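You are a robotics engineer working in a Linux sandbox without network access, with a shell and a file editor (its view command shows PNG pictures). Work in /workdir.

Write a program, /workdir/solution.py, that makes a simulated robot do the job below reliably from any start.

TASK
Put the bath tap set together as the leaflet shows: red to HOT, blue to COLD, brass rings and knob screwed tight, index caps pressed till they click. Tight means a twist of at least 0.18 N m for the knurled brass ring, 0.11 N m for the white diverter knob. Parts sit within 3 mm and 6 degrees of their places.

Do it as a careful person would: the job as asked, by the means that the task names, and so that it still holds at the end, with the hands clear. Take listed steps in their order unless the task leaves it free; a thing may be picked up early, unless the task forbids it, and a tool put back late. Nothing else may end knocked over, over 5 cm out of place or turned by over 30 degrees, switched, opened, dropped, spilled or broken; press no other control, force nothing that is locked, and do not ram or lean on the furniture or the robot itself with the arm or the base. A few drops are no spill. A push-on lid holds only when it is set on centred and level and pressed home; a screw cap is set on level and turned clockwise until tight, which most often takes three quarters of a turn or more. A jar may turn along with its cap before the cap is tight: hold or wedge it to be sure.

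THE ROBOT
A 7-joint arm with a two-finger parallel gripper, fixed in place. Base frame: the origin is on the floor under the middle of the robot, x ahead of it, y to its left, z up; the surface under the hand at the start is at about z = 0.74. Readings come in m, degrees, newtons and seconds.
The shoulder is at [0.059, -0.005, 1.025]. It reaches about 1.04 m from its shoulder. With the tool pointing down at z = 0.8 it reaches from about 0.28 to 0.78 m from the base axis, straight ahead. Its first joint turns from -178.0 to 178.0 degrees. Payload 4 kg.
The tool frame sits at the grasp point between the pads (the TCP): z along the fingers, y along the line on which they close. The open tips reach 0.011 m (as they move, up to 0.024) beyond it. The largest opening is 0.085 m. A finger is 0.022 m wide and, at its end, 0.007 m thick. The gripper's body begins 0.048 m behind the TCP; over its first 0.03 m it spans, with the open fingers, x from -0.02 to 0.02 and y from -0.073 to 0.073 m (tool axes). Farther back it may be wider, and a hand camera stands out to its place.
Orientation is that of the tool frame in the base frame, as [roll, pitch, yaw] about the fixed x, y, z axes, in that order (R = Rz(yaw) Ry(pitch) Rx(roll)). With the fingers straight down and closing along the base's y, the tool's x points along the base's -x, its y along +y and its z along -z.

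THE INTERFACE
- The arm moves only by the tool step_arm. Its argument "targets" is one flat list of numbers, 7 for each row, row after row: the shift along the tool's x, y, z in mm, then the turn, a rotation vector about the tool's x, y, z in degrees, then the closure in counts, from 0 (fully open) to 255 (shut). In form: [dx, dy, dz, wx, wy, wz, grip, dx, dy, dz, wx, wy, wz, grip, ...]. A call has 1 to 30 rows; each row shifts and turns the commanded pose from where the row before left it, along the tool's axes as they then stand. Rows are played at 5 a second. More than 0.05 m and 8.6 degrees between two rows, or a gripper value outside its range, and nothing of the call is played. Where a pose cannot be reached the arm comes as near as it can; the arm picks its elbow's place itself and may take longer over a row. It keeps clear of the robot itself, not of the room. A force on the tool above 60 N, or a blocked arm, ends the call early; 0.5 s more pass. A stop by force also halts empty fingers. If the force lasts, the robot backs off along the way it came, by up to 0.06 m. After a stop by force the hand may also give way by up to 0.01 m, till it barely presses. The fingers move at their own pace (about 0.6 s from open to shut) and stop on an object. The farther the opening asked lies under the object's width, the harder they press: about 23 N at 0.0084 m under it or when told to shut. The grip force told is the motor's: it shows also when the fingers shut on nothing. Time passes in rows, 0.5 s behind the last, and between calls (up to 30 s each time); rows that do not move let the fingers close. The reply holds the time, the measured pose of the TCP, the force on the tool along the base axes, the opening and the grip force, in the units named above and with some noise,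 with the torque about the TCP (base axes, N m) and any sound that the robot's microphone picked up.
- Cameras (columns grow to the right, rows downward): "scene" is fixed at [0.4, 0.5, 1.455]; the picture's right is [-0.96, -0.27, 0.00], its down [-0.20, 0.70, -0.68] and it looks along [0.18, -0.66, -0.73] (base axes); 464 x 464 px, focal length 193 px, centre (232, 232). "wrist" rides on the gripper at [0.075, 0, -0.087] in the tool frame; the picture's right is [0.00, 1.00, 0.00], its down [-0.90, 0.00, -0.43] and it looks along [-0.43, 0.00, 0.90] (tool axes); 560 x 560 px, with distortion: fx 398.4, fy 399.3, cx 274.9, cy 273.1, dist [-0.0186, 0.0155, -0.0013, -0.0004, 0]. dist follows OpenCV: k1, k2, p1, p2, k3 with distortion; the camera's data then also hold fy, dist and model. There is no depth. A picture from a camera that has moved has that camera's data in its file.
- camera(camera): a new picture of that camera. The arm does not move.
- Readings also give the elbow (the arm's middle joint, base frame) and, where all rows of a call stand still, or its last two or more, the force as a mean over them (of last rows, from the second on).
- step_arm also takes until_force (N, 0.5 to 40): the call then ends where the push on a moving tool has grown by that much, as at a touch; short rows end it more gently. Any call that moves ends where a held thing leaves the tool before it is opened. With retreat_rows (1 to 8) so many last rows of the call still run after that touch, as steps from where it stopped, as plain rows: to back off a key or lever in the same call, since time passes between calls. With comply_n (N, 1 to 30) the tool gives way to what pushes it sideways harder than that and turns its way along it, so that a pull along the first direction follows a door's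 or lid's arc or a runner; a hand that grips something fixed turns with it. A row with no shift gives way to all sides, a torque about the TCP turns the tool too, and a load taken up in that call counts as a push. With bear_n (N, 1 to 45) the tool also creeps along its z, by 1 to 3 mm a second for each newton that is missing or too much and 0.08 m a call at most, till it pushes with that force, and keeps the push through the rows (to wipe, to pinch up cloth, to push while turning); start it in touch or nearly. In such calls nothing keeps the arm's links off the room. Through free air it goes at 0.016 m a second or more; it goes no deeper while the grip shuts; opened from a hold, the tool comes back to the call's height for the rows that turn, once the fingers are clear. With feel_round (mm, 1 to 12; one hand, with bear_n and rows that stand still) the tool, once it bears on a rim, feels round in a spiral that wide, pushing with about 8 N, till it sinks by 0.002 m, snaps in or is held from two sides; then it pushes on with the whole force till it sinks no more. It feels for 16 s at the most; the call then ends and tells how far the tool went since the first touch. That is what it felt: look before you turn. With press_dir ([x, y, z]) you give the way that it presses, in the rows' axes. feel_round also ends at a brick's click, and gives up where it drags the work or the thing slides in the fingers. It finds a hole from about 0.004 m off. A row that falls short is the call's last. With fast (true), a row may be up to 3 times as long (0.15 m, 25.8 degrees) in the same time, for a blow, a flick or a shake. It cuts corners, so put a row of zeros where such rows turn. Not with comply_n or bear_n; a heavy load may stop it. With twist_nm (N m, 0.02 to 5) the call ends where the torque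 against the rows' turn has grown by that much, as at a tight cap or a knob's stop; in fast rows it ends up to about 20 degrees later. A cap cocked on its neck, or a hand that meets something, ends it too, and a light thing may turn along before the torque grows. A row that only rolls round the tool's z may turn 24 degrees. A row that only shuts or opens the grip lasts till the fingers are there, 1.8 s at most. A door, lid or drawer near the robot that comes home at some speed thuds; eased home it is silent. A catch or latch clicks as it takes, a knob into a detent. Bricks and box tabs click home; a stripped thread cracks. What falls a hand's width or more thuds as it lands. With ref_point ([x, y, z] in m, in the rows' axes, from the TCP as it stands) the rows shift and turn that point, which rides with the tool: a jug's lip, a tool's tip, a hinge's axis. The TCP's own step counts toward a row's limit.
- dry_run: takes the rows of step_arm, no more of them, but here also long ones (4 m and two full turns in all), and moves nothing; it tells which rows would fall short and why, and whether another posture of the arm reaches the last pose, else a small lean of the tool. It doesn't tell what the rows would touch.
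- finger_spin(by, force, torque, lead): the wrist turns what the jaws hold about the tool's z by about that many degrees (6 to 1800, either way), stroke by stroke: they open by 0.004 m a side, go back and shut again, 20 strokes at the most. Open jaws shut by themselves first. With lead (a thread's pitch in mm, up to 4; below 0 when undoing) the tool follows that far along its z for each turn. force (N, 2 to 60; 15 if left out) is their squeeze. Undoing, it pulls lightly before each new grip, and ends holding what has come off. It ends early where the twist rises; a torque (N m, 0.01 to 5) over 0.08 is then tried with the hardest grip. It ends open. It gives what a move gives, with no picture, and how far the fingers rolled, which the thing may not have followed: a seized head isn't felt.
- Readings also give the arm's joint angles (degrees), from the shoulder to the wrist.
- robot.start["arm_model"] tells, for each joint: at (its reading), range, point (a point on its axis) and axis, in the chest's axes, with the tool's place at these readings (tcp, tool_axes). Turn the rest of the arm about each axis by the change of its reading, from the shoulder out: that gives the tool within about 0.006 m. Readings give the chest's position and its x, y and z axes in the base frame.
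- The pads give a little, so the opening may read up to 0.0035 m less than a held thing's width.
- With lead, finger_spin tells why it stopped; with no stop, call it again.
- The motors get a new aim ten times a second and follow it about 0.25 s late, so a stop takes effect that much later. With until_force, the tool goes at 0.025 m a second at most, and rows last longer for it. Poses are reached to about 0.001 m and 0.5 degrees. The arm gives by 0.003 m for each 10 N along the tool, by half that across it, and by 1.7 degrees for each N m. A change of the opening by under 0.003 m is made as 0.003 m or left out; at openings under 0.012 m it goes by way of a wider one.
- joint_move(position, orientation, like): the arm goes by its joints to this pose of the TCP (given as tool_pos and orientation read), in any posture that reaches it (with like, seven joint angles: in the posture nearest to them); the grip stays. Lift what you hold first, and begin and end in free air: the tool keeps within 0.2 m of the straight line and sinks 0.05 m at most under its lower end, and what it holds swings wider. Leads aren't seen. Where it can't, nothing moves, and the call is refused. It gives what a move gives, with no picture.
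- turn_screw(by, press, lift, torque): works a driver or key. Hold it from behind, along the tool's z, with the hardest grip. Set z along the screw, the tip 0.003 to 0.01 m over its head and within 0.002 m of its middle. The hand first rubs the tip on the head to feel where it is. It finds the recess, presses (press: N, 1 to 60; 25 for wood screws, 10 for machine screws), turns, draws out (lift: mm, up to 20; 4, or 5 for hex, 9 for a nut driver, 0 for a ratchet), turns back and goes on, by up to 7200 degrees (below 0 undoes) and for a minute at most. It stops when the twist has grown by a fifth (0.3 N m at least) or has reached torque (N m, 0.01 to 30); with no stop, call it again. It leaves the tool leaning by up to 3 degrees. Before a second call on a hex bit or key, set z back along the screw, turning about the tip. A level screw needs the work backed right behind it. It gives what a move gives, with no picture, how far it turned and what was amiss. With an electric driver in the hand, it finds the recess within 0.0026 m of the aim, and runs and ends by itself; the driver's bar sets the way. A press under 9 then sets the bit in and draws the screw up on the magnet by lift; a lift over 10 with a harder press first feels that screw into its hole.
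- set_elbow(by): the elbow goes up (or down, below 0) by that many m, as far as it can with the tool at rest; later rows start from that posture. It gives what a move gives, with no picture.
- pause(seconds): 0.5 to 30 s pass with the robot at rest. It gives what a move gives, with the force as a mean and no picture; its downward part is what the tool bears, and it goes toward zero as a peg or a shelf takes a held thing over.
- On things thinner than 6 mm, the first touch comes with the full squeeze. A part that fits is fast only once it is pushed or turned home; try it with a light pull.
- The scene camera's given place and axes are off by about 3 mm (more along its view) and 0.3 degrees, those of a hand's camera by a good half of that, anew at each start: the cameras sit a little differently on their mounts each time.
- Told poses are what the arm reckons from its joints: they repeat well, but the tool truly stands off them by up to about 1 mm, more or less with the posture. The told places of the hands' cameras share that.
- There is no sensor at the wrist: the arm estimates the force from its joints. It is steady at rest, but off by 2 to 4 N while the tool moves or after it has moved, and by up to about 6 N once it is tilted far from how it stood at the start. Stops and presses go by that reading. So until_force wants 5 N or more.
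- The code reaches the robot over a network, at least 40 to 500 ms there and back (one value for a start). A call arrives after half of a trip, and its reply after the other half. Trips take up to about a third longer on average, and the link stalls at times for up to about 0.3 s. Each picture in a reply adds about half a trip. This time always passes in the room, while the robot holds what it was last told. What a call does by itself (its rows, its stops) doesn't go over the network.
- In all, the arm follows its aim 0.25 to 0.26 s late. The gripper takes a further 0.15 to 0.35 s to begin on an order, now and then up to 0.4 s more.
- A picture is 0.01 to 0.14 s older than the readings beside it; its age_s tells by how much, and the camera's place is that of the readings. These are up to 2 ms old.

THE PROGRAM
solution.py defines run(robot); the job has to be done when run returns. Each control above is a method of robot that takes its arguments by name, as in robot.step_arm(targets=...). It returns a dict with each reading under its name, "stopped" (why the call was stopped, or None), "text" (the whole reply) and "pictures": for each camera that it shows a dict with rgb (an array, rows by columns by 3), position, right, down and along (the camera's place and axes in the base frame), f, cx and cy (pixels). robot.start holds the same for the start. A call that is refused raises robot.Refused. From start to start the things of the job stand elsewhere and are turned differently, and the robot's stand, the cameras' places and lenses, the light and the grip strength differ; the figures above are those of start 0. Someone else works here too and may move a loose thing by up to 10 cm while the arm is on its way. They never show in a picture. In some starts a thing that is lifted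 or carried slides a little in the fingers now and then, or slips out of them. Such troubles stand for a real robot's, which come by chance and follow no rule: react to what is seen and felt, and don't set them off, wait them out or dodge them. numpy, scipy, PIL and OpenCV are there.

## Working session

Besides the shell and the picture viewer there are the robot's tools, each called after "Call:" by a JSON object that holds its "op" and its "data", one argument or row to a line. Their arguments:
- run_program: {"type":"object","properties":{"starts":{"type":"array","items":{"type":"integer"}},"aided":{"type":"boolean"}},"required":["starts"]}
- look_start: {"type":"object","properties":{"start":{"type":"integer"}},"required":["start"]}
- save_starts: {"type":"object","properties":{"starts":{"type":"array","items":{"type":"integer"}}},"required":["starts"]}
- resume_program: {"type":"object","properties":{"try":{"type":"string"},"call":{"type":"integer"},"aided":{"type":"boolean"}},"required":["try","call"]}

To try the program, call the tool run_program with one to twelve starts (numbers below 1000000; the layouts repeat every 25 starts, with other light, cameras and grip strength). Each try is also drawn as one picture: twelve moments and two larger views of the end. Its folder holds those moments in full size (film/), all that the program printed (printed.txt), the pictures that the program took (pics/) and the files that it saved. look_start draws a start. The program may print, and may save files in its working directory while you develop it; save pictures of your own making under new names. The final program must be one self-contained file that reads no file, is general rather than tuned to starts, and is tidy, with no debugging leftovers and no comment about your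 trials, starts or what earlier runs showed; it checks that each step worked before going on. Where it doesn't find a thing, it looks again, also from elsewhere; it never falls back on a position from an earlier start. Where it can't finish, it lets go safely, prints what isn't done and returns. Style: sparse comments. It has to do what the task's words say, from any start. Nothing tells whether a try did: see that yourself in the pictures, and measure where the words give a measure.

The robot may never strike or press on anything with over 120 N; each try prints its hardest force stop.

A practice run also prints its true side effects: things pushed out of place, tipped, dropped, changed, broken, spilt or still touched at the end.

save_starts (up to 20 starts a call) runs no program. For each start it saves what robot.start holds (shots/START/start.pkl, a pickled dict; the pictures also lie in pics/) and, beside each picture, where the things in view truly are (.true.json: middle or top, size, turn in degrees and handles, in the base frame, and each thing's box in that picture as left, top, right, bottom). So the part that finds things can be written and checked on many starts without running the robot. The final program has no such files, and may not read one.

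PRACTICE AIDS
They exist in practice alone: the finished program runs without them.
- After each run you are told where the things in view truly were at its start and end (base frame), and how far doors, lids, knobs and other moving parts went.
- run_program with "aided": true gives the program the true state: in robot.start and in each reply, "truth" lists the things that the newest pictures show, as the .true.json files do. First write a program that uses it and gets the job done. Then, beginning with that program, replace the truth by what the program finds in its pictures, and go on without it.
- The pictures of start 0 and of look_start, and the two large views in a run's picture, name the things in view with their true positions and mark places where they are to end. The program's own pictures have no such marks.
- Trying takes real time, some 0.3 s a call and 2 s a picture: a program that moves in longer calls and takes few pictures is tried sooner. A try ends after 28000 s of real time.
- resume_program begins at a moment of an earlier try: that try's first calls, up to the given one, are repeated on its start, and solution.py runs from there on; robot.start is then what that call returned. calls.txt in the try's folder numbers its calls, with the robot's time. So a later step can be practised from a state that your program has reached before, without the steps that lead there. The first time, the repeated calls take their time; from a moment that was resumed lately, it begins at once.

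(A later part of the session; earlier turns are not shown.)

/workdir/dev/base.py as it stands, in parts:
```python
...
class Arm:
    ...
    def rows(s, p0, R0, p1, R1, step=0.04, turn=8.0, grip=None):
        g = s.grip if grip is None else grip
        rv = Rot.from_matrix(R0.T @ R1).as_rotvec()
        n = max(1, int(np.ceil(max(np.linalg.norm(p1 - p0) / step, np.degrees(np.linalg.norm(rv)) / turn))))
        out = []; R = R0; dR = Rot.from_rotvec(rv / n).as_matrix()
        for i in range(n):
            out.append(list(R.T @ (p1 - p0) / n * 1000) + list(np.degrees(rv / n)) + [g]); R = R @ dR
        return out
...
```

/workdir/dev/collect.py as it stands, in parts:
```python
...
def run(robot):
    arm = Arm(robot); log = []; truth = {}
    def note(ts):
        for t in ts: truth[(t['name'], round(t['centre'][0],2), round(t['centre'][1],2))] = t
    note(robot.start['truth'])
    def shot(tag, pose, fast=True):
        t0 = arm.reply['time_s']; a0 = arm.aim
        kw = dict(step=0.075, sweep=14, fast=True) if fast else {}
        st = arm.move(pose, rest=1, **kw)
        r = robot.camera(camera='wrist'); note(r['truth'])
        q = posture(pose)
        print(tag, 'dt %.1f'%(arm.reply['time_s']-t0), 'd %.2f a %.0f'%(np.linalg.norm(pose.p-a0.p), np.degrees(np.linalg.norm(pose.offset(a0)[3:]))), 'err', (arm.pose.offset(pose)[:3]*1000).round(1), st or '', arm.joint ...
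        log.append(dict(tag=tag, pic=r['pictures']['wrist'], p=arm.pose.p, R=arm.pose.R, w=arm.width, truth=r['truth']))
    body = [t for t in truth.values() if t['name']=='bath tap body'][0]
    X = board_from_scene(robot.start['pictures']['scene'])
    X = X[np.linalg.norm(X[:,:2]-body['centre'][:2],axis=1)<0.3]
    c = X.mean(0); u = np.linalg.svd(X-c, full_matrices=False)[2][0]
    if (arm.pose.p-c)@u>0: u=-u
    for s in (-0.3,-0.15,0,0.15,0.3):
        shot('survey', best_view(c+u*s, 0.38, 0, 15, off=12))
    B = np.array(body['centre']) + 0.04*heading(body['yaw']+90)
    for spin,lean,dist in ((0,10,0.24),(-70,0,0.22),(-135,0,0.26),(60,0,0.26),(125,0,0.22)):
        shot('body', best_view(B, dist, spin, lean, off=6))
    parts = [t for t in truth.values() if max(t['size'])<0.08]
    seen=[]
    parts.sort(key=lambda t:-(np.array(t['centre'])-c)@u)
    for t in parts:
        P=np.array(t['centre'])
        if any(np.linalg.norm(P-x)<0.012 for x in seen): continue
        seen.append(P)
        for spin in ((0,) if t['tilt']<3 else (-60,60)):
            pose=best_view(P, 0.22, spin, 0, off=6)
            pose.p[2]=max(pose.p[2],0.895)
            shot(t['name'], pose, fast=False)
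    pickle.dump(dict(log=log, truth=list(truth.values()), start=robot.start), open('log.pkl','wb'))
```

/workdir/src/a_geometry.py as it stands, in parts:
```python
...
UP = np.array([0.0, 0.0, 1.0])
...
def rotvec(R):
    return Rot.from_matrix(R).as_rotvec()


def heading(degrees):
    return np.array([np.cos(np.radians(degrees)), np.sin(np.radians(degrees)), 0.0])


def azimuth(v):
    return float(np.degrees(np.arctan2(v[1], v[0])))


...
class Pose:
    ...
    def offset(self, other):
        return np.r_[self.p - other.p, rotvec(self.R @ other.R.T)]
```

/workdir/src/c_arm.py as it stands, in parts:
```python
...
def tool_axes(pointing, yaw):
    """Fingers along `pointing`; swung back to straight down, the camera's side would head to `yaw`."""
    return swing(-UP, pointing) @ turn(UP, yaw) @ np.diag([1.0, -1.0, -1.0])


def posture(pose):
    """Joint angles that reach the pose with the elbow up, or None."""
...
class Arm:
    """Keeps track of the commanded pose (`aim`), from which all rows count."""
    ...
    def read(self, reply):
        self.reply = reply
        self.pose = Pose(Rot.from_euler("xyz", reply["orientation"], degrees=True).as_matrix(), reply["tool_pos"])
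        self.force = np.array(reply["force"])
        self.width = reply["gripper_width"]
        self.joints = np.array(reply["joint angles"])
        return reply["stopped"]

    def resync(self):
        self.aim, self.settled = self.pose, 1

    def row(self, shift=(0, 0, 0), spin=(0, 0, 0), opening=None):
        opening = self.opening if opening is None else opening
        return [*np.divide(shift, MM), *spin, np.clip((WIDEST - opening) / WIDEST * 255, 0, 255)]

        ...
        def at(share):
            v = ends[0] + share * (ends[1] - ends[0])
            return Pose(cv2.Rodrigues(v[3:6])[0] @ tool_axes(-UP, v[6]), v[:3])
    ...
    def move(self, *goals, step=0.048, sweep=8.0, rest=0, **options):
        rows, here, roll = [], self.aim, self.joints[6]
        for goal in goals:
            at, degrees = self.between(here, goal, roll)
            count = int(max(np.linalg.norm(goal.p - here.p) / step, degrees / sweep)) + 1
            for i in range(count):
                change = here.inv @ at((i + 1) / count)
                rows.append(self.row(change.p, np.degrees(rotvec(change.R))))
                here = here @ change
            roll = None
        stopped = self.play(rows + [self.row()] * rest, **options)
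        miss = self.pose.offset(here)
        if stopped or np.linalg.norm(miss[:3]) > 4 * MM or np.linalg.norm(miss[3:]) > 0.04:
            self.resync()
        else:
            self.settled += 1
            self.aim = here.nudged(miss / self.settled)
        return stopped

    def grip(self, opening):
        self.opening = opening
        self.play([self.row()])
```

View /workdir/v/a.png

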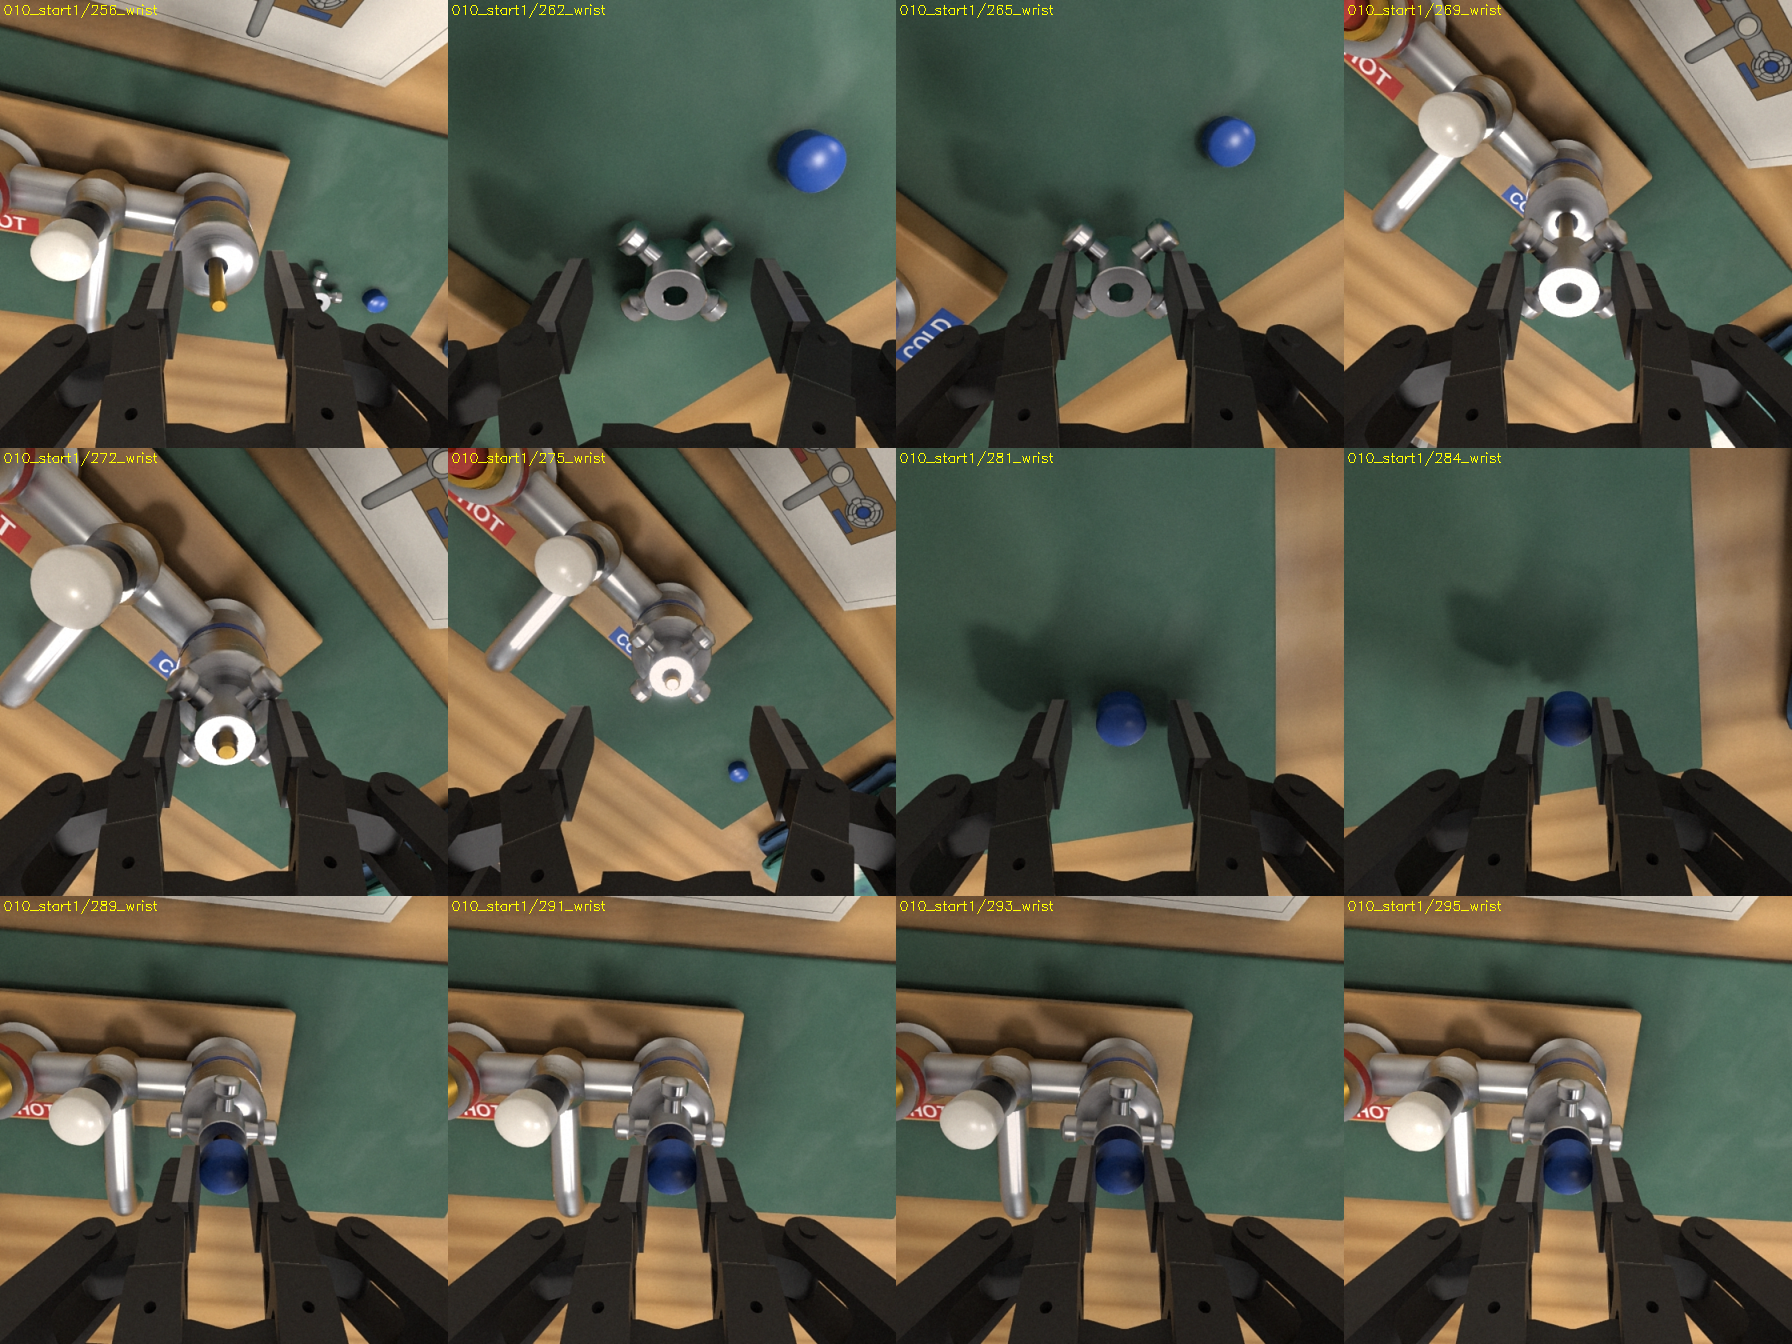

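```bash
cd /workdir && python3 - <<'EOF'
s=open('src/c_arm.py').read()
s=s.replace("""                change = here.inv @ at((i + 1) / count)
                rows.append(self.row(change.p, np.degrees(rotvec(change.R))))
                here = here @ change
""","""                there = at((i + 1) / count)
                change = here.inv @ there
                rows.append(self.row(change.p, np.degrees(rotvec(change.R))))
                here = there
""")
s+='''
    def unwind(self, goal):
        """Goes to a pose in free air by the joints, ending with the elbow up."""
        self.read(self.robot.joint_move(position=goal.p.tolist(), like=posture(goal).tolist(),
                                        orientation=Rot.from_matrix(goal.R).as_euler("xyz", degrees=True).tolist()))
        self.resync()

    def raise_elbow(self):
        if abs(self.joints[2]) > 35:
            self.read(self.robot.set_elbow(by=0.15))
'''
open('src/c_arm.py','w').write(s)
s=open('dev/collect.py').read()
s=s.replace("max(t['size'])<0.08","max(t.get('size',[1]))<0.08")
s=s.replace("    arm = Arm(robot); log = []","    out=open('out.txt','w',1)\n    def print(*a): out.write(' '.join(map(str,a))+'\\n')\n    arm = Arm(robot); log = []")
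s=s.replace("""        r = robot.camera(camera='wrist'); note""","""        if abs(arm.joints[2])>35:
            j=arm.joints; t1=arm.reply['time_s']; p1=arm.pose; arm.raise_elbow(); print('elbow',j,arm.joints,'dt %.1f'%(arm.reply['time_s']-t1),(arm.pose.offset(p1)*1000).round(1),arm.reply['text'].split('\\n')[-1])
        r = robot.camera(camera='wrist'); note""")
s=s.replace("""    for s in (-0.3,""","""    az=azimuth(c); arm.unwind(Pose(tool_axes(-UP,az), heading(az)*0.45+UP*1.1)); print('unwind',robot.start['joint angles'],arm.joints,arm.reply['time_s'])
    for s in (-0.3,""")
s=s.replace("""            shot(t['name'], pose, fast=False)
""","""            shot(t['name'], pose, fast=False)
    S=robot.start['pictures']['scene']
    if abs(S['position'][1]-0.5)<0.01 and S['f']>200:
        P=np.array([0.45,0.36,1.08])
        for yaw in (-60,-15,30,75,120):
            arm.move(Pose(tool_axes(-UP,yaw),P),rest=1); arm.grip(0.085 if yaw<20 else 0.03)
            log.append(dict(tag='hand', pic=robot.camera(camera='scene')['pictures']['scene'], p=arm.pose.p, R=arm.pose.R, w=arm.width))
""")
open('dev/collect.py','w').write(s)
EOF
cat src/a_geometry.py <(echo) <(echo) src/c_arm.py dev/collect.py > solution.py
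```

```text
(no output)
```

Call:
{"op": "run_program", "data": {
  "starts": [0,1,2,3,4,5,6,7,8,9,10,11],
  "aided": true
}}

```text
start 0: the program ran to its end; ended at 80 s after 49 calls; force stops 0; side effects: none; picture: runs/012_start0/film.png
truly, at the start (base frame, m): bath tap body middle [0.611, 0.013, 0.802], turned -103.0 degrees; red tap cartridge middle [0.748, 0.165, 0.788], turned -36.0 degrees; chrome shroud middle [0.542, 0.239, 0.763], turned -54.0 degrees; cross handle middle [0.651, 0.189, 0.762], turned -58.0 degrees; blue tap cartridge middle [0.691, -0.163, 0.788], turned 108.0 degrees; chrome shroud middle [0.546, -0.276, 0.765], turned -41.0 degrees; cross handle middle [0.57, -0.201, 0.762], turned -109.0 degrees; black diverter collar middle [0.474, 0.009, 0.748], turned 70.0 degrees; knurled brass ring middle [0.786, 0.247, 0.761], turned 60.0 degrees; red index cap middle [0.587, 0.326, 0.756], turned 4.0 degrees; knurled brass ring middle [0.645, -0.26, 0.761], turned -131.0 degrees; blue index cap middle [0.468, -0.171, 0.756], turned 146.0 degrees; white diverter knob middle [0.501, -0.136, 0.762], turned -103.0 degrees; folded pyjama top middle [0.513, -0.441, 0.771], turned -102.0 degrees; folded pyjama top middle [0.524, -0.439, 0.75], turned -104.0 degrees
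truly, at the end (base frame, m): bath tap body middle [0.611, 0.013, 0.802], turned -103.0 degrees; red tap cartridge middle [0.748, 0.165, 0.788], turned -36.0 degrees; chrome shroud middle [0.542, 0.239, 0.763], turned -54.0 degrees; cross handle middle [0.651, 0.189, 0.762], turned -58.0 degrees; blue tap cartridge middle [0.691, -0.163, 0.788], turned 108.0 degrees; chrome shroud middle [0.546, -0.276, 0.765], turned -41.0 degrees; cross handle middle [0.57, -0.201, 0.762], turned -109.0 degrees; knurled brass ring middle [0.786, 0.247, 0.761], turned 60.0 degrees; red index cap middle [0.587, 0.326, 0.756], turned 4.0 degrees; knurled brass ring middle [0.645, -0.26, 0.761], turned -131.0 degrees; blue index cap middle [0.468, -0.171, 0.756], turned 146.0 degrees; white diverter knob middle [0.501, -0.136, 0.762], turned -103.0 degrees; folded pyjama top middle [0.513, -0.441, 0.771], turned -102.0 degrees; folded pyjama top middle [0.524, -0.439, 0.75], turned -104.0 degrees; green work board middle [0.621, 0.011, 0.745], turned -103.0 degrees

start 1: the program ran to its end; ended at 61 s after 49 calls; force stops 0; side effects: none; picture: runs/012_start1/film.png
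truly, at the start (base frame, m): bath tap body middle [0.609, 0.246, 0.802], turned -79.0 degrees; red tap cartridge middle [0.652, 0.483, 0.788], turned 40.0 degrees; chrome shroud middle [0.556, 0.511, 0.765], turned -79.0 degrees; cross handle middle [0.558, 0.436, 0.762], turned -84.0 degrees; blue tap cartridge middle [0.739, 0.1, 0.788], turned -25.0 degrees; chrome shroud middle [0.694, -0.008, 0.765], turned 28.0 degrees; cross handle middle [0.645, 0.07, 0.762], turned -34.0 degrees; black diverter collar middle [0.462, 0.13, 0.748], turned -118.0 degrees; knurled brass ring middle [0.629, 0.542, 0.761], turned 78.0 degrees; red index cap middle [0.458, 0.399, 0.75], turned -84.0 degrees; knurled brass ring middle [0.78, -0.011, 0.761], turned 39.0 degrees; blue index cap middle [0.63, -0.011, 0.756], turned -123.0 degrees; white diverter knob middle [0.564, -0.075, 0.762], turned 53.0 degrees; green work board middle [0.619, 0.248, 0.745], turned -79.0 degrees
truly, at the end (base frame, m): bath tap body middle [0.609, 0.246, 0.802], turned -79.0 degrees; red tap cartridge middle [0.652, 0.483, 0.788], turned 40.0 degrees; chrome shroud middle [0.556, 0.511, 0.765], turned -79.0 degrees; cross handle middle [0.558, 0.436, 0.762], turned -84.0 degrees; blue tap cartridge middle [0.739, 0.1, 0.788], turned -25.0 degrees; chrome shroud middle [0.694, -0.008, 0.765], turned 28.0 degrees; cross handle middle [0.645, 0.07, 0.762], turned -34.0 degrees; black diverter collar middle [0.462, 0.13, 0.748], turned -118.0 degrees; knurled brass ring middle [0.629, 0.542, 0.761], turned 78.0 degrees; knurled brass ring middle [0.78, -0.011, 0.761], turned 39.0 degrees; blue index cap middle [0.63, -0.011, 0.756], turned -123.0 degrees; white diverter knob middle [0.564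, -0.075, 0.762], turned 53.0 degrees; folded pyjama top middle [0.706, -0.208, 0.771], turned -77.0 degrees; folded pyjama top middle [0.715, -0.202, 0.75], turned -80.0 degrees; green work board middle [0.619, 0.248, 0.745], turned -79.0 degrees

start 2: the program ran to its end; ended at 67 s after 48 calls; force stops 0; side effects: none; picture: runs/012_start2/film.png
truly, at the start (base frame, m): bath tap body middle [0.187, -0.44, 0.802], turned 82.0 degrees; red tap cartridge middle [0.369, -0.619, 0.788], turned 179.0 degrees; chrome shroud middle [0.503, -0.478, 0.765], turned 61.0 degrees; cross handle middle [0.371, -0.539, 0.762], turned -136.0 degrees; blue tap cartridge middle [0.265, -0.658, 0.788], turned 136.0 degrees; chrome shroud middle [-0.087, -0.679, 0.761], turned 3.0 degrees; cross handle middle [0.009, -0.589, 0.762], turned 47.0 degrees; black diverter collar middle [0.343, -0.432, 0.758], turned -48.0 degrees; knurled brass ring middle [0.493, -0.661, 0.761], turned -54.0 degrees; knurled brass ring middle [-0.105, -0.528, 0.761], turned 54.0 degrees; blue index cap middle [-0.1, -0.438, 0.756], turned 60.0 degrees; white diverter knob middle [0.023, -0.456, 0.762], turned 179.0 degrees; yellow pyjama top middle [0.656, -0.551, 0.772], its own corners (two of the hem, then the upper outer ends) [[0.576, -0.553, 0.741], [0.649, -0.547, 0.741], [0.702, -0.651, 0.741], [0.603, -0.472, 0.741]], the middle of its top edge [0.739, -0.576, 0.745], 20% lying open
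truly, at the end (base frame, m): bath tap body middle [0.187, -0.44, 0.802], turned 82.0 degrees; red tap cartridge middle [0.369, -0.619, 0.788], turned 179.0 degrees; chrome shroud middle [0.503, -0.478, 0.765], turned 61.0 degrees; cross handle middle [0.371, -0.539, 0.762], turned -136.0 degrees; blue tap cartridge middle [0.265, -0.658, 0.788], turned 136.0 degrees; chrome shroud middle [-0.087, -0.679, 0.761], turned 3.0 degrees; cross handle middle [0.009, -0.589, 0.762], turned 47.0 degrees; black diverter collar middle [0.343, -0.432, 0.758], turned -48.0 degrees; knurled brass ring middle [0.493, -0.661, 0.761], turned -54.0 degrees; knurled brass ring middle [-0.105, -0.528, 0.761], turned 54.0 degrees; blue index cap middle [-0.1, -0.438, 0.756], turned 60.0 degrees; white diverter knob middle [0.023, -0.456, 0.762], turned 179.0 degrees; yellow pyjama top middle [0.656, -0.551, 0.772], its own corners (two of the hem, then the upper outer ends) [[0.576, -0.553, 0.741], [0.649, -0.547, 0.741], [0.702, -0.651, 0.741], [0.603, -0.472, 0.741]], the middle of its top edge [0.739, -0.576, 0.745], 20% lying open; green work board middle [0.191, -0.545, 0.745], turned 179.0 degrees; tap leaflet middle [0.257, -0.805, 0.873], turned 179.0 degrees

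start 3: the program ran to its end; ended at 81 s after 65 calls; force stops 0; side effects: none; picture: runs/012_start3/film.png
truly, at the start (base frame, m): bath tap body middle [0.563, 0.28, 0.802], turned -85.0 degrees; red tap cartridge middle [0.626, 0.467, 0.788], turned -85.0 degrees; chrome shroud middle [0.441, 0.553, 0.765], turned 1.0 degrees; cross handle middle [0.546, 0.459, 0.762], turned -40.0 degrees; blue tap cartridge middle [0.685, 0.103, 0.788], turned -162.0 degrees; chrome shroud middle [0.669, 0.02, 0.765], turned 94.0 degrees; cross handle middle [0.579, 0.101, 0.762], turned -40.0 degrees; black diverter collar middle [0.436, 0.302, 0.748], turned -52.0 degrees; knurled brass ring middle [0.618, 0.519, 0.761], turned -1.0 degrees; red index cap middle [0.416, 0.49, 0.75], turned -89.0 degrees; knurled brass ring middle [0.487, 0.076, 0.761], turned -59.0 degrees; blue index cap middle [0.511, 0.024, 0.756], turned -85.0 degrees; white diverter knob middle [0.406, -0.007, 0.754], turned 78.0 degrees; green work board middle [0.573, 0.281, 0.745], turned -85.0 degrees
truly, at the end (base frame, m): bath tap body middle [0.563, 0.28, 0.802], turned -85.0 degrees; red tap cartridge middle [0.626, 0.467, 0.788], turned -85.0 degrees; chrome shroud middle [0.441, 0.553, 0.765], turned 1.0 degrees; cross handle middle [0.546, 0.459, 0.762], turned -40.0 degrees; blue tap cartridge middle [0.685, 0.103, 0.788], turned -162.0 degrees; chrome shroud middle [0.669, 0.02, 0.765], turned 94.0 degrees; cross handle middle [0.579, 0.101, 0.762], turned -40.0 degrees; black diverter collar middle [0.436, 0.302, 0.748], turned -52.0 degrees; knurled brass ring middle [0.618, 0.519, 0.761], turned -1.0 degrees; red index cap middle [0.416, 0.49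, 0.75], turned -89.0 degrees; white diverter knob middle [0.406, -0.007, 0.754], turned 78.0 degrees; green work board middle [0.573, 0.281, 0.745], turned -85.0 degrees

start 4: the program ran to its end; ended at 70 s after 50 calls; force stops 0; side effects: none; picture: runs/012_start4/film.png
truly, at the start (base frame, m): bath tap body middle [0.607, 0.242, 0.802], turned -16.0 degrees; red tap cartridge middle [0.716, 0.458, 0.788], turned -61.0 degrees; chrome shroud middle [0.61, 0.529, 0.765], turned 83.0 degrees; cross handle middle [0.63, 0.418, 0.762], turned -46.0 degrees; blue tap cartridge middle [0.741, 0.022, 0.788], turned -145.0 degrees; chrome shroud middle [0.655, -0.029, 0.765], turned -172.0 degrees; cross handle middle [0.621, 0.058, 0.762], turned -46.0 degrees; black diverter collar middle [0.555, 0.41, 0.758], turned -91.0 degrees; knurled brass ring middle [0.754, 0.517, 0.761], turned 72.0 degrees; red index cap middle [0.511, 0.473, 0.751], turned -14.0 degrees; knurled brass ring middle [0.757, -0.072, 0.758], turned -164.0 degrees; white diverter knob middle [0.547, 0.07, 0.762], turned -91.0 degrees
truly, at the end (base frame, m): bath tap body middle [0.607, 0.242, 0.802], turned -16.0 degrees; red tap cartridge middle [0.716, 0.458, 0.788], turned -61.0 degrees; chrome shroud middle [0.61, 0.529, 0.765], turned 83.0 degrees; cross handle middle [0.63, 0.418, 0.762], turned -46.0 degrees; blue tap cartridge middle [0.741, 0.022, 0.788], turned -145.0 degrees; chrome shroud middle [0.655, -0.029, 0.765], turned -172.0 degrees; black diverter collar middle [0.555, 0.41, 0.758], turned -91.0 degrees; knurled brass ring middle [0.754, 0.517, 0.761], turned 72.0 degrees; red index cap middle [0.511, 0.473, 0.751], turned -14.0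 degrees; knurled brass ring middle [0.757, -0.072, 0.758], turned -164.0 degrees; yellow pyjama top middle [0.638, 0.701, 0.772], its own corners (two of the hem, then the upper outer ends) [[0.641, 0.622, 0.741], [0.634, 0.694, 0.741], [0.737, 0.748, 0.741], [0.56, 0.648, 0.741]], the middle of its top edge [0.662, 0.784, 0.745], 20% lying open; green work board middle [0.636, 0.238, 0.745], turned -91.0 degrees; tap leaflet middle [0.912, 0.29, 0.873], turned -94.0 degrees

start 5: the program ran to its end; ended at 72 s after 48 calls; force stops 0; side effects: none; picture: runs/012_start5/film.png
truly, at the start (base frame, m): bath tap body middle [0.394, -0.504, 0.802], turned -124.0 degrees; red tap cartridge middle [0.594, -0.434, 0.788], turned -33.0 degrees; chrome shroud middle [0.477, -0.185, 0.763], turned 142.0 degrees; cross handle middle [0.518, -0.332, 0.762], turned 56.0 degrees; blue tap cartridge middle [0.355, -0.725, 0.788], turned 119.0 degrees; chrome shroud middle [0.233, -0.734, 0.765], turned -20.0 degrees; cross handle middle [0.292, -0.652, 0.762], turned -79.0 degrees; black diverter collar middle [0.337, -0.323, 0.748], turned 174.0 degrees; knurled brass ring middle [0.566, -0.27, 0.761], turned -80.0 degrees; red index cap middle [0.669, -0.33, 0.756], turned 117.0 degrees; knurled brass ring middle [0.35, -0.796, 0.761], turned -137.0 degrees; blue index cap middle [0.137, -0.693, 0.756], turned -151.0 degrees; white diverter knob middle [0.236, -0.602, 0.762], turned -124.0 degrees; green work board middle [0.402, -0.509, 0.745], turned -124.0 degrees
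truly, at the end (base frame, m): bath tap body middle [0.394, -0.504, 0.802], turned -124.0 degrees; red tap cartridge middle [0.594, -0.434, 0.788], turned -33.0 degrees; chrome shroud middle [0.477, -0.185, 0.763], turned 142.0 degrees; cross handle middle [0.518, -0.332, 0.762], turned 56.0 degrees; blue tap cartridge middle [0.355, -0.725, 0.788], turned 119.0 degrees; chrome shroud middle [0.233, -0.734, 0.765], turned -20.0 degrees; cross handle middle [0.292, -0.652, 0.762], turned -79.0 degrees; black diverter collar middle [0.337, -0.323, 0.748], turned 174.0 degrees; knurled brass ring middle [0.566, -0.27, 0.761], turned -80.0 degrees; red index cap middle [0.669, -0.33, 0.756], turned 117.0 degrees; knurled brass ring middle [0.35, -0.796, 0.761], turned -137.0 degrees; blue index cap middle [0.137, -0.693, 0.756], turned -151.0 degrees; white diverter knob middle [0.236, -0.602, 0.762], turned -124.0 degrees; folded pyjama top middle [0.136, -0.89, 0.771], turned -123.0 degrees; folded pyjama top middle [0.146, -0.892, 0.75], turned -126.0 degrees; green work board middle [0.402, -0.509, 0.745], turned -124.0 degrees

start 6: the program ran to its end; ended at 64 s after 48 calls; force stops 0; side effects: none; picture: runs/012_start6/film.png
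truly, at the start (base frame, m): bath tap body middle [0.199, -0.533, 0.802], turned -99.0 degrees; red tap cartridge middle [0.223, -0.705, 0.788], turned -103.0 degrees; chrome shroud middle [0.477, -0.7, 0.765], turned -30.0 degrees; cross handle middle [0.354, -0.604, 0.762], turned -143.0 degrees; blue tap cartridge middle [0.015, -0.669, 0.788], turned -8.0 degrees; chrome shroud middle [-0.092, -0.543, 0.765], turned 172.0 degrees; cross handle middle [-0.003, -0.555, 0.762], turned -143.0 degrees; black diverter collar middle [0.34, -0.474, 0.748], turned 64.0 degrees; knurled brass ring middle [0.438, -0.49, 0.757], turned 2.0 degrees; red index cap middle [0.46, -0.59, 0.756], turned -32.0 degrees; knurled brass ring middle [-0.116, -0.659, 0.761], turned 55.0 degrees; blue index cap middle [-0.084, -0.463, 0.756], turned 159.0 degrees; white diverter knob middle [-0.009, -0.485, 0.762], turned 81.0 degrees; green work board middle [0.174, -0.59, 0.745], turned 172.0 degrees
truly, at the end (base frame, m): bath tap body middle [0.199, -0.533, 0.802], turned -99.0 degrees; red tap cartridge middle [0.223, -0.705, 0.788], turned -103.0 degrees; chrome shroud middle [0.477, -0.7, 0.765], turned -30.0 degrees; cross handle middle [0.354, -0.604, 0.762], turned -143.0 degrees; blue tap cartridge middle [0.015, -0.669, 0.788], turned -8.0 degrees; chrome shroud middle [-0.092, -0.543, 0.765], turned 172.0 degrees; cross handle middle [-0.003, -0.555, 0.762], turned -143.0 degrees; black diverter collar middle [0.34, -0.474, 0.748], turned 64.0 degrees; knurled brass ring middle [0.438, -0.49, 0.757], turned 2.0 degrees; red index cap middle [0.46, -0.59, 0.756], turned -32.0 degrees; knurled brass ring middle [-0.116, -0.659, 0.761], turned 55.0 degrees; blue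 index cap middle [-0.084, -0.463, 0.756], turned 159.0 degrees; white diverter knob middle [-0.009, -0.485, 0.762], turned 81.0 degrees; yellow pyjama top middle [0.634, -0.643, 0.772], its own corners (two of the hem, then the upper outer ends) [[0.555, -0.637, 0.741], [0.628, -0.639, 0.741], [0.669, -0.748, 0.741], [0.59, -0.56, 0.741]], the middle of its top edge [0.714, -0.677, 0.745], 20% lying open; green work board middle [0.174, -0.59, 0.745], turned 172.0 degrees; tap leaflet middle [0.164, -0.861, 0.873], turned 173.0 degrees

start 7: the program ran to its end; ended at 87 s after 58 calls; force stops 0; side effects: none; picture: runs/012_start7/film.png
truly, at the start (base frame, m): bath tap body middle [0.624, 0.208, 0.802], turned -96.0 degrees; red tap cartridge middle [0.732, 0.401, 0.788], turned 49.0 degrees; chrome shroud middle [0.631, 0.524, 0.765], turned 60.0 degrees; cross handle middle [0.642, 0.387, 0.762], turned -51.0 degrees; blue tap cartridge middle [0.716, 0.04, 0.788], turned 24.0 degrees; chrome shroud middle [0.596, -0.061, 0.765], turned -96.0 degrees; cross handle middle [0.612, 0.014, 0.762], turned -89.0 degrees; knurled brass ring middle [0.795, 0.502, 0.757], turned -98.0 degrees; red index cap middle [0.528, 0.448, 0.751], turned -82.0 degrees; knurled brass ring middle [0.479, -0.06, 0.759], turned -85.0 degrees; white diverter knob middle [0.44, 0.029, 0.752], turned -81.0 degrees
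truly, at the end (base frame, m): bath tap body middle [0.624, 0.208, 0.802], turned -96.0 degrees; red tap cartridge middle [0.732, 0.401, 0.788], turned 49.0 degrees; chrome shroud middle [0.631, 0.524, 0.765], turned 60.0 degrees; cross handle middle [0.642, 0.387, 0.762], turned -51.0 degrees; knurled brass ring middle [0.795, 0.502, 0.757], turned -98.0 degrees; red index cap middle [0.528, 0.448, 0.751], turned -82.0 degrees; knurled brass ring middle [0.479, -0.06, 0.759], turned -85.0 degrees; white diverter knob middle [0.44, 0.029, 0.752], turned -81.0 degrees; yellow pyjama top middle [0.671, 0.669, 0.772], its own corners (two of the hem, then the upper outer ends) [[0.668, 0.59, 0.741], [0.667, 0.662, 0.741], [0.774, 0.708, 0.741], [0.589, 0.622, 0.741]], the middle of its top edge [0.702, 0.75, 0.745], 20% lying open; green work board middle [0.634, 0.207, 0.745], turned -96.0 degrees; tap leaflet middle [0.911, 0.245, 0.873], turned -99.0 degrees

start 8: the program ran to its end; ended at 98 s after 63 calls; force stops 0; side effects: none; picture: runs/012_start8/film.png
truly, at the start (base frame, m): bath tap body middle [0.575, 0.292, 0.802], turned -78.0 degrees; red tap cartridge middle [0.652, 0.513, 0.788], turned 31.0 degrees; chrome shroud middle [0.65, 0.632, 0.761], turned 100.0 degrees; cross handle middle [0.538, 0.468, 0.762], turned -33.0 degrees; blue tap cartridge middle [0.735, 0.109, 0.788], turned -146.0 degrees; chrome shroud middle [0.63, 0.027, 0.765], turned -78.0 degrees; cross handle middle [0.612, 0.116, 0.762], turned -33.0 degrees; black diverter collar middle [0.42, 0.416, 0.748], turned 17.0 degrees; knurled brass ring middle [0.578, 0.586, 0.761], turned 72.0 degrees; red index cap middle [0.508, 0.561, 0.756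], turned -26.0 degrees; knurled brass ring middle [0.508, 0.092, 0.761], turned -165.0 degrees; blue index cap middle [0.57, -0.031, 0.756], turned -124.0 degrees; white diverter knob middle [0.545, 0.024, 0.762], turned -6.0 degrees; folded pyjama top middle [0.675, -0.162, 0.771], turned -77.0 degrees; folded pyjama top middle [0.684, -0.156, 0.75], turned -80.0 degrees
truly, at the end (base frame, m): bath tap body middle [0.575, 0.292, 0.802], turned -78.0 degrees; red tap cartridge middle [0.652, 0.513, 0.788], turned 31.0 degrees; chrome shroud middle [0.65, 0.632, 0.761], turned 100.0 degrees; cross handle middle [0.538, 0.468, 0.762], turned -33.0 degrees; blue tap cartridge middle [0.735, 0.109, 0.788], turned -146.0 degrees; chrome shroud middle [0.63, 0.027, 0.765], turned -78.0 degrees; cross handle middle [0.612, 0.116, 0.762], turned -33.0 degrees; black diverter collar middle [0.42, 0.416, 0.748], turned 17.0 degrees; knurled brass ring middle [0.578, 0.586, 0.761], turned 72.0 degrees; red index cap middle [0.508, 0.561, 0.756], turned -26.0 degrees; knurled brass ring middle [0.508, 0.092, 0.761], turned -165.0 degrees; blue index cap middle [0.57, -0.031, 0.756], turned -124.0 degrees; white diverter knob middle [0.545, 0.024, 0.762], turned -6.0 degrees; green work board middle [0.585, 0.294, 0.745], turned -78.0 degrees

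start 9: the program ran to its end; ended at 56 s after 47 calls; force stops 0; side effects: none; picture: runs/012_start9/film.png
truly, at the start (base frame, m): bath tap body middle [0.557, 0.08, 0.802], turned -179.0 degrees; red tap cartridge middle [0.724, -0.042, 0.788], turned -138.0 degrees; chrome shroud middle [0.757, 0.349, 0.765], turned 153.0 degrees; cross handle middle [0.7, 0.269, 0.762], turned 135.0 degrees; blue tap cartridge middle [0.757, 0.055, 0.788], turned -67.0 degrees; chrome shroud middle [0.607, -0.218, 0.765], turned 129.0 degrees; cross handle middle [0.619, -0.121, 0.762], turned -58.0 degrees; black diverter collar middle [0.625, 0.237, 0.758], turned -103.0 degrees; knurled brass ring middle [0.834, 0.312, 0.761], turned 135.0 degrees; red index cap middle [0.631, 0.376, 0.756], turned -145.0 degrees; knurled brass ring middle [0.691, -0.193, 0.761], turned 73.0 degrees; blue index cap middle [0.535, -0.143, 0.756], turned -99.0 degrees; white diverter knob middle [0.522, -0.097, 0.762], turned -114.0 degrees; green work board middle [0.67, 0.052, 0.745], turned -103.0 degrees
truly, at the end (base frame, m): bath tap body middle [0.557, 0.08, 0.802], turned -179.0 degrees; red tap cartridge middle [0.724, -0.042, 0.788], turned -138.0 degrees; chrome shroud middle [0.757, 0.349, 0.765], turned 153.0 degrees; cross handle middle [0.7, 0.269, 0.762], turned 135.0 degrees; blue tap cartridge middle [0.757, 0.055, 0.788], turned -67.0 degrees; chrome shroud middle [0.607, -0.218, 0.765], turned 129.0 degrees; cross handle middle [0.619, -0.121, 0.762], turned -58.0 degrees; black diverter collar middle [0.625, 0.237, 0.758], turned -103.0 degrees; knurled brass ring middle [0.834, 0.312, 0.761], turned 135.0 degrees; red index cap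 middle [0.631, 0.376, 0.756], turned -145.0 degrees; knurled brass ring middle [0.691, -0.193, 0.761], turned 73.0 degrees; blue index cap middle [0.535, -0.143, 0.756], turned -99.0 degrees; white diverter knob middle [0.522, -0.097, 0.762], turned -114.0 degrees; folded pyjama top middle [0.56, -0.4, 0.771], turned -102.0 degrees; folded pyjama top middle [0.57, -0.398, 0.75], turned -104.0 degrees; green work board middle [0.67, 0.052, 0.745], turned -103.0 degrees

start 10: the program ran to its end; ended at 82 s after 48 calls; force stops 0; side effects: none; picture: runs/012_start10/film.png
truly, at the start (base frame, m): bath tap body middle [0.274, -0.531, 0.802], turned -147.0 degrees; red tap cartridge middle [0.405, -0.597, 0.788], turned 26.0 degrees; chrome shroud middle [0.412, -0.284, 0.761], turned 38.0 degrees; cross handle middle [0.457, -0.432, 0.762], turned -130.0 degrees; blue tap cartridge middle [0.171, -0.688, 0.788], turned 149.0 degrees; chrome shroud middle [0.048, -0.68, 0.765], turned -147.0 degrees; cross handle middle [0.123, -0.63, 0.762], turned -102.0 degrees; black diverter collar middle [0.375, -0.375, 0.758], turned -147.0 degrees; knurled brass ring middle [0.562, -0.423, 0.761], turned -137.0 degrees; red index cap middle [0.535, -0.492, 0.756], turned -68.0 degrees; knurled brass ring middle [0.09, -0.724, 0.761], turned 122.0 degrees; blue index cap middle [0.031, -0.543, 0.746], turned 179.0 degrees; white diverter knob middle [0.115, -0.772, 0.762], turned 53.0 degrees; green work board middle [0.279, -0.54, 0.745], turned -147.0 degrees
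truly, at the end (base frame, m): bath tap body middle [0.274, -0.531, 0.802], turned -147.0 degrees; red tap cartridge middle [0.405, -0.597, 0.788], turned 26.0 degrees; chrome shroud middle [0.412, -0.284, 0.761], turned 38.0 degrees; cross handle middle [0.457, -0.432, 0.762], turned -130.0 degrees; blue tap cartridge middle [0.171, -0.688, 0.788], turned 149.0 degrees; chrome shroud middle [0.048, -0.68, 0.765], turned -147.0 degrees; cross handle middle [0.123, -0.63, 0.762], turned -102.0 degrees; black diverter collar middle [0.375, -0.375, 0.758], turned -147.0 degrees; knurled brass ring middle [0.562, -0.423, 0.761], turned -137.0 degrees; red index cap middle [0.535, -0.492, 0.756], turned -68.0 degrees; knurled brass ring middle [0.09, -0.724, 0.761], turned 122.0 degrees; blue index cap middle [0.031, -0.543, 0.746], turned 179.0 degrees; white diverter knob middle [0.115, -0.772, 0.762], turned 53.0 degrees; folded pyjama top middle [-0.112, -0.791, 0.771], turned -145.0 degrees; folded pyjama top middle [-0.103, -0.797, 0.75], turned -148.0 degrees; green work board middle [0.279, -0.54, 0.745], turned -147.0 degrees

start 11: the program ran to its end; ended at 67 s after 51 calls; force stops 0; side effects: none; picture: runs/012_start11/film.png
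truly, at the start (base frame, m): bath tap body middle [0.285, -0.524, 0.802], turned -150.0 degrees; red tap cartridge middle [0.5, -0.544, 0.788], turned 106.0 degrees; chrome shroud middle [0.611, -0.498, 0.762], turned -122.0 degrees; cross handle middle [0.475, -0.431, 0.762], turned -126.0 degrees; blue tap cartridge middle [0.183, -0.726, 0.788], turned -147.0 degrees; chrome shroud middle [0.039, -0.684, 0.765], turned -114.0 degrees; cross handle middle [0.137, -0.64, 0.762], turned -62.0 degrees; black diverter collar middle [0.323, -0.344, 0.748], turned -158.0 degrees; knurled brass ring middle [0.523, -0.293, 0.761], turned -28.0 degrees; red index cap middle [0.604, -0.396, 0.75], turned 121.0 degrees; knurled brass ring middle [0.097, -0.736, 0.761], turned 10.0 degrees; blue index cap middle [0.061, -0.597, 0.756], turned -56.0 degrees; white diverter knob middle [0.1, -0.545, 0.762], turned -150.0 degrees; yellow pyjama top middle [0.685, -0.291, 0.772], its own corners (two of the hem, then the upper outer ends) [[0.619, -0.335, 0.741], [0.677, -0.291, 0.741], [0.777, -0.351, 0.741], [0.599, -0.252, 0.741]], the middle of its top edge [0.768, -0.268, 0.745], 20% lying open
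truly, at the end (base frame, m): bath tap body middle [0.285, -0.524, 0.802], turned -150.0 degrees; red tap cartridge middle [0.5, -0.544, 0.788], turned 106.0 degrees; chrome shroud middle [0.611, -0.498, 0.762], turned -122.0 degrees; cross handle middle [0.475, -0.431, 0.762], turned -126.0 degrees; blue tap cartridge middle [0.183, -0.726, 0.788], turned -147.0 degrees; chrome shroud middle [0.039, -0.684, 0.765], turned -114.0 degrees; cross handle middle [0.137, -0.64, 0.762], turned -62.0 degrees; black diverter collar middle [0.323, -0.344, 0.748], turned -158.0 degrees; knurled brass ring middle [0.523, -0.293, 0.761], turned -28.0 degrees; red index cap middle [0.604, -0.396, 0.75], turned 121.0 degrees; knurled brass ring middle [0.097, -0.736, 0.761], turned 10.0 degrees; blue index cap middle [0.061, -0.597, 0.756], turned -56.0 degrees; white diverter knob middle [0.1, -0.545, 0.762], turned -150.0 degrees; yellow pyjama top middle [0.685, -0.291, 0.772], its own corners (two of the hem, then the upper outer ends) [[0.619, -0.335, 0.741], [0.677, -0.291, 0.741], [0.777, -0.351, 0.741], [0.599, -0.252, 0.741]], the middle of its top edge [0.768, -0.268, 0.745], 20% lying open; green work board middle [0.29, -0.533, 0.745], turned -150.0 degrees
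```

```bash
cd /workdir && grep -h unwind runs/012_start*/out.txt | cut -c1-200; grep -h elbow runs/012_start*/out.txt | cut -c1-260 | head -8;  tail -n 15 runs/012_start8/out.txt | cut -c1-200
```

```text
unwind [-13.5, 13.7, 30.8, 78.8, -7.0, 89.4, -136.2] [ 8.9 10.8 -2.2 84.4  0.6 85.  -1.9] 7.7
unwind [9.3, 14.7, -27.3, 78.5, 6.6, 88.5, 144.0] [29.8 11.6  0.1 83.5 -0.2 85.1 -3.4] 8.2
unwind [-76.1, 20.6, 21.5, 79.9, -7.6, 80.8, -82.5] [-67.   15.1   0.4  78.8   0.   86.1   7.1] 5.5
unwind [6.8, 14.2, 32.1, 90.0, -7.7, 77.9, -153.9] [-71.7  15.9   3.2  77.7  -1.   86.4   8.5] 8.9
unwind [-22.4, 27.0, 24.3, 76.0, -11.0, 79.2, -133.7] [-79.3  17.1   4.3  76.2  -1.4  86.9   8.9] 8.0
unwind [51.6, 15.6, -0.1, 86.6, 0.0, 77.8, 128.3] [38.1 12.   1.4 82.9 -0.3 85.2 -3.9] 7.5
unwind [74.5, 5.8, -0.4, 88.2, 0.0, 86.0, 105.0] [30.8 11.5  2.7 83.6 -0.7 85.1 -2.7] 6.3
unwind [-77.4, 15.7, 1.1, 80.5, -0.3, 83.8, -101.5] [-62.8  14.3  -2.6  79.9   0.6  85.7   6.1] 6.3
unwind [-55.5, 17.8, 3.9, 91.7, -1.3, 70.6, -120.3] [-84.4  17.4  -1.7  75.8   0.5  86.9   7.3] 7.2
unwind [64.1, 17.8, 0.4, 88.5, -0.1, 73.8, 116.3] [30.6 11.3  2.8 83.7 -0.4 84.9 -3.1] 6.8
unwind [7.7, 14.6, 34.2, 92.5, -8.4, 75.4, -152.3] [37.9 12.4 -3.4 82.4  0.7 85.3 -5.7] 8.3
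unwind [118.1, -39.6, 81.3, 90.4, 39.3, 95.1, 144.8] [11.8 10.5  0.1 84.8  0.  84.4 -1.3] 8.2
elbow [  16.7   43.9   37.2   63.3  -25.1   80.2 -118.1] [   5.4   41.1   12.3   62.5   -8.2   77.1 -128.7] dt 2.1 [ 0.5  0.2  0.1 -1.2 -1.2  1.7] chest axes: [[1.0, 0.0, 0.0], [0.0, 1.0, 0.0], [0.0, 0.0, 1.0]]
elbow [-20.6  52.9 -50.3  62.6  38.6  80.  102.4] [-10.3  46.1 -22.8  63.2  17.   73.7 114.8] dt 2.1 [ 0.5  0.4  0.4 -0.   0.  -1.7] chest axes: [[1.0, 0.0, 0.0], [0.0, 1.0, 0.0], [0.0, 0.0, 1.0]]
elbow [ 12.3  57.2 -43.3  39.5  35.5  91.5  45.3] [ 15.   55.2 -31.9  39.6  26.   89.7  48.7] dt 2.2 [ 0.   0.1  0.5  0.2  1.7 -3.5] chest axes: [[1.0, 0.0, 0.0], [0.0, 1.0, 0.0], [0.0, 0.0, 1.0]]
elbow [  9.   57.9 -44.   46.7  36.1  85.4 108.8] [ 16.4  53.5 -19.2  47.   15.5  81.4 117.8] dt 1.7 [ 0.2  0.4  0.4  0.  -0.  -1.7] chest axes: [[1.0, 0.0, 0.0], [0.0, 1.0, 0.0], [0.0, 0.0, 1.0]]
elbow [-81.7  52.7 -43.7  50.3  33.6  86.9  42.2] [-72.1  47.7 -14.9  50.8  11.2  82.6  53.1] dt 2.2 [ 0.5 -0.1  0.9  0.   0.   0. ] chest axes: [[1.0, 0.0, 0.0], [0.0, 1.0, 0.0], [0.0, 0.0, 1.0]]
elbow [ -52.3   46.2   35.2   57.8  -24.9   82.2 -119.7] [ -55.2   45.2   28.    57.5  -19.8   81.2 -122.5] dt 1.1 [ 0.  -0.1 -0.3  0.  -0.   1.7] chest axes: [[1.0, 0.0, 0.0], [0.0, 1.0, 0.0], [0.0, 0.0, 1.0]]
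elbow [-80.4  52.  -41.3  50.7  31.3  86.2  43.5] [-68.9  46.9  -8.3  51.5   6.   82.   56.1] dt 1.9 [-0.1  0.1  0.1  0.  -0.  -1.7] chest axes: [[1.0, 0.0, 0.0], [0.0, 1.0, 0.0], [0.0, 0.0, 1.0]]
elbow [-109.1   32.1  -49.8   91.9   26.    68.2   35.1] [-87.5  24.4 -14.4  92.8   6.7  63.6  52.4] dt 2.2 [-0.1  0.1 -0.1 -0.  -0.  -1.7] chest axes: [[1.0, 0.0, 0.0], [0.0, 1.0, 0.0], [0.0, 0.0, 1.0]]
body dt 6.6 d 0.02 a 165 err [0.1 1.4 0.8]  [ 22.3  51.7 -21.1  43.8  16.3  86.4  51.8] [29. 50.  0. 44.  0. 85. 59.]
body dt 2.7 d 0.04 a 65 err [ 0.5  0.2 -0.1]  [ 15.8  54.3 -34.6  50.3  27.7  81.8 111.6] [ 28.  50.   0.  51.   0.  79. 125.]
chrome shroud dt 6.1 d 0.30 a 167 err [-0.3  0.9  1. ]  [ 47.1  61.9   0.   36.6   0.1  56.4 -60. ] [ 47.  62.   0.  37.   0.  56. -60.]
chrome shroud dt 4.7 d 0.00 a 120 err [0.4 0.7 0.8]  [ 41.6  63.3 -19.1  36.1  19.9  57.3  53.4] [47. 62.  0. 37. -0. 56. 60.]
knurled brass ring dt 3.3 d 0.07 a 59 err [-0.2  0.4  0.2]  [ 44.9  59.  -11.7  40.8  11.4  65.6  -4.5] [49. 59.  0. 41. -0. 66.  0.]
red index cap dt 2.0 d 0.06 a 10 err [0.  0.1 1.4]  [ 48.2  61.  -12.   34.5  10.8  80.1  -3.3] [51. 60.  0. 35. -0. 80.  0.]
red tap cartridge dt 2.5 d 0.14 a 14 err [ 0.3 -0.3  0.2]  [ 37.6  58.9 -10.5  39.1   9.8  67.3  -3.4] [41. 59.  0. 39. -0. 67.  0.]
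cross handle dt 2.0 d 0.09 a 15 err [0.  0.4 0.8]  [ 41.   58.2 -10.8  40.2   9.1  81.9  -3.7] [44. 58.  0. 40.  0. 82. -0.]
black diverter collar dt 2.4 d 0.13 a 5 err [-1.   0.4  0.5]  [ 41.7  40.4 -13.1  77.5   9.4  62.9  -6.9] [49. 40.  0. 77.  0. 63.  0.]
cross handle dt 3.4 d 0.36 a 37 err [ 0.1 -0.3  0.3]  [ 9.8 41.6 -3.2 74.   2.  64.4 -1.4] [12. 42.  0. 74. -0. 64. -0.]
knurled brass ring dt 2.2 d 0.11 a 0 err [-0.6 -0.1  0. ]  [ 8.6 29.  -3.9 98.   2.  52.9 -1.5] [12. 29.  0. 98.  0. 53.  0.]
blue tap cartridge dt 2.8 d 0.22 a 6 err [-0.2 -0.1  0.1]  [ 8.5 53.2 -1.6 48.   1.6 74.  -0.7] [ 9. 53.  0. 48. -0. 74.  0.]
white diverter knob dt 2.6 d 0.20 a 8 err [-0.4  0.4 -0.3]  [ 1.9 32.2 -1.2 91.9  0.7 55.9 -0.5] [ 3. 32.  0. 92.  0. 56. -0.]
chrome shroud dt 2.1 d 0.09 a 0 err [-0.   0.3 -0.5]  [ 2.2 42.6 -0.7 72.1  0.5 65.6  0. ] [ 3. 42.  0. 72. -0. 65.  0.]
blue index cap dt 2.1 d 0.08 a 6 err [-0.8  0.3 -0.3]  [-3.3 34.9  0.6 86.8 -0.6 58.2  0.5] [-3. 35.  0. 87. -0. 58.  0.]
```

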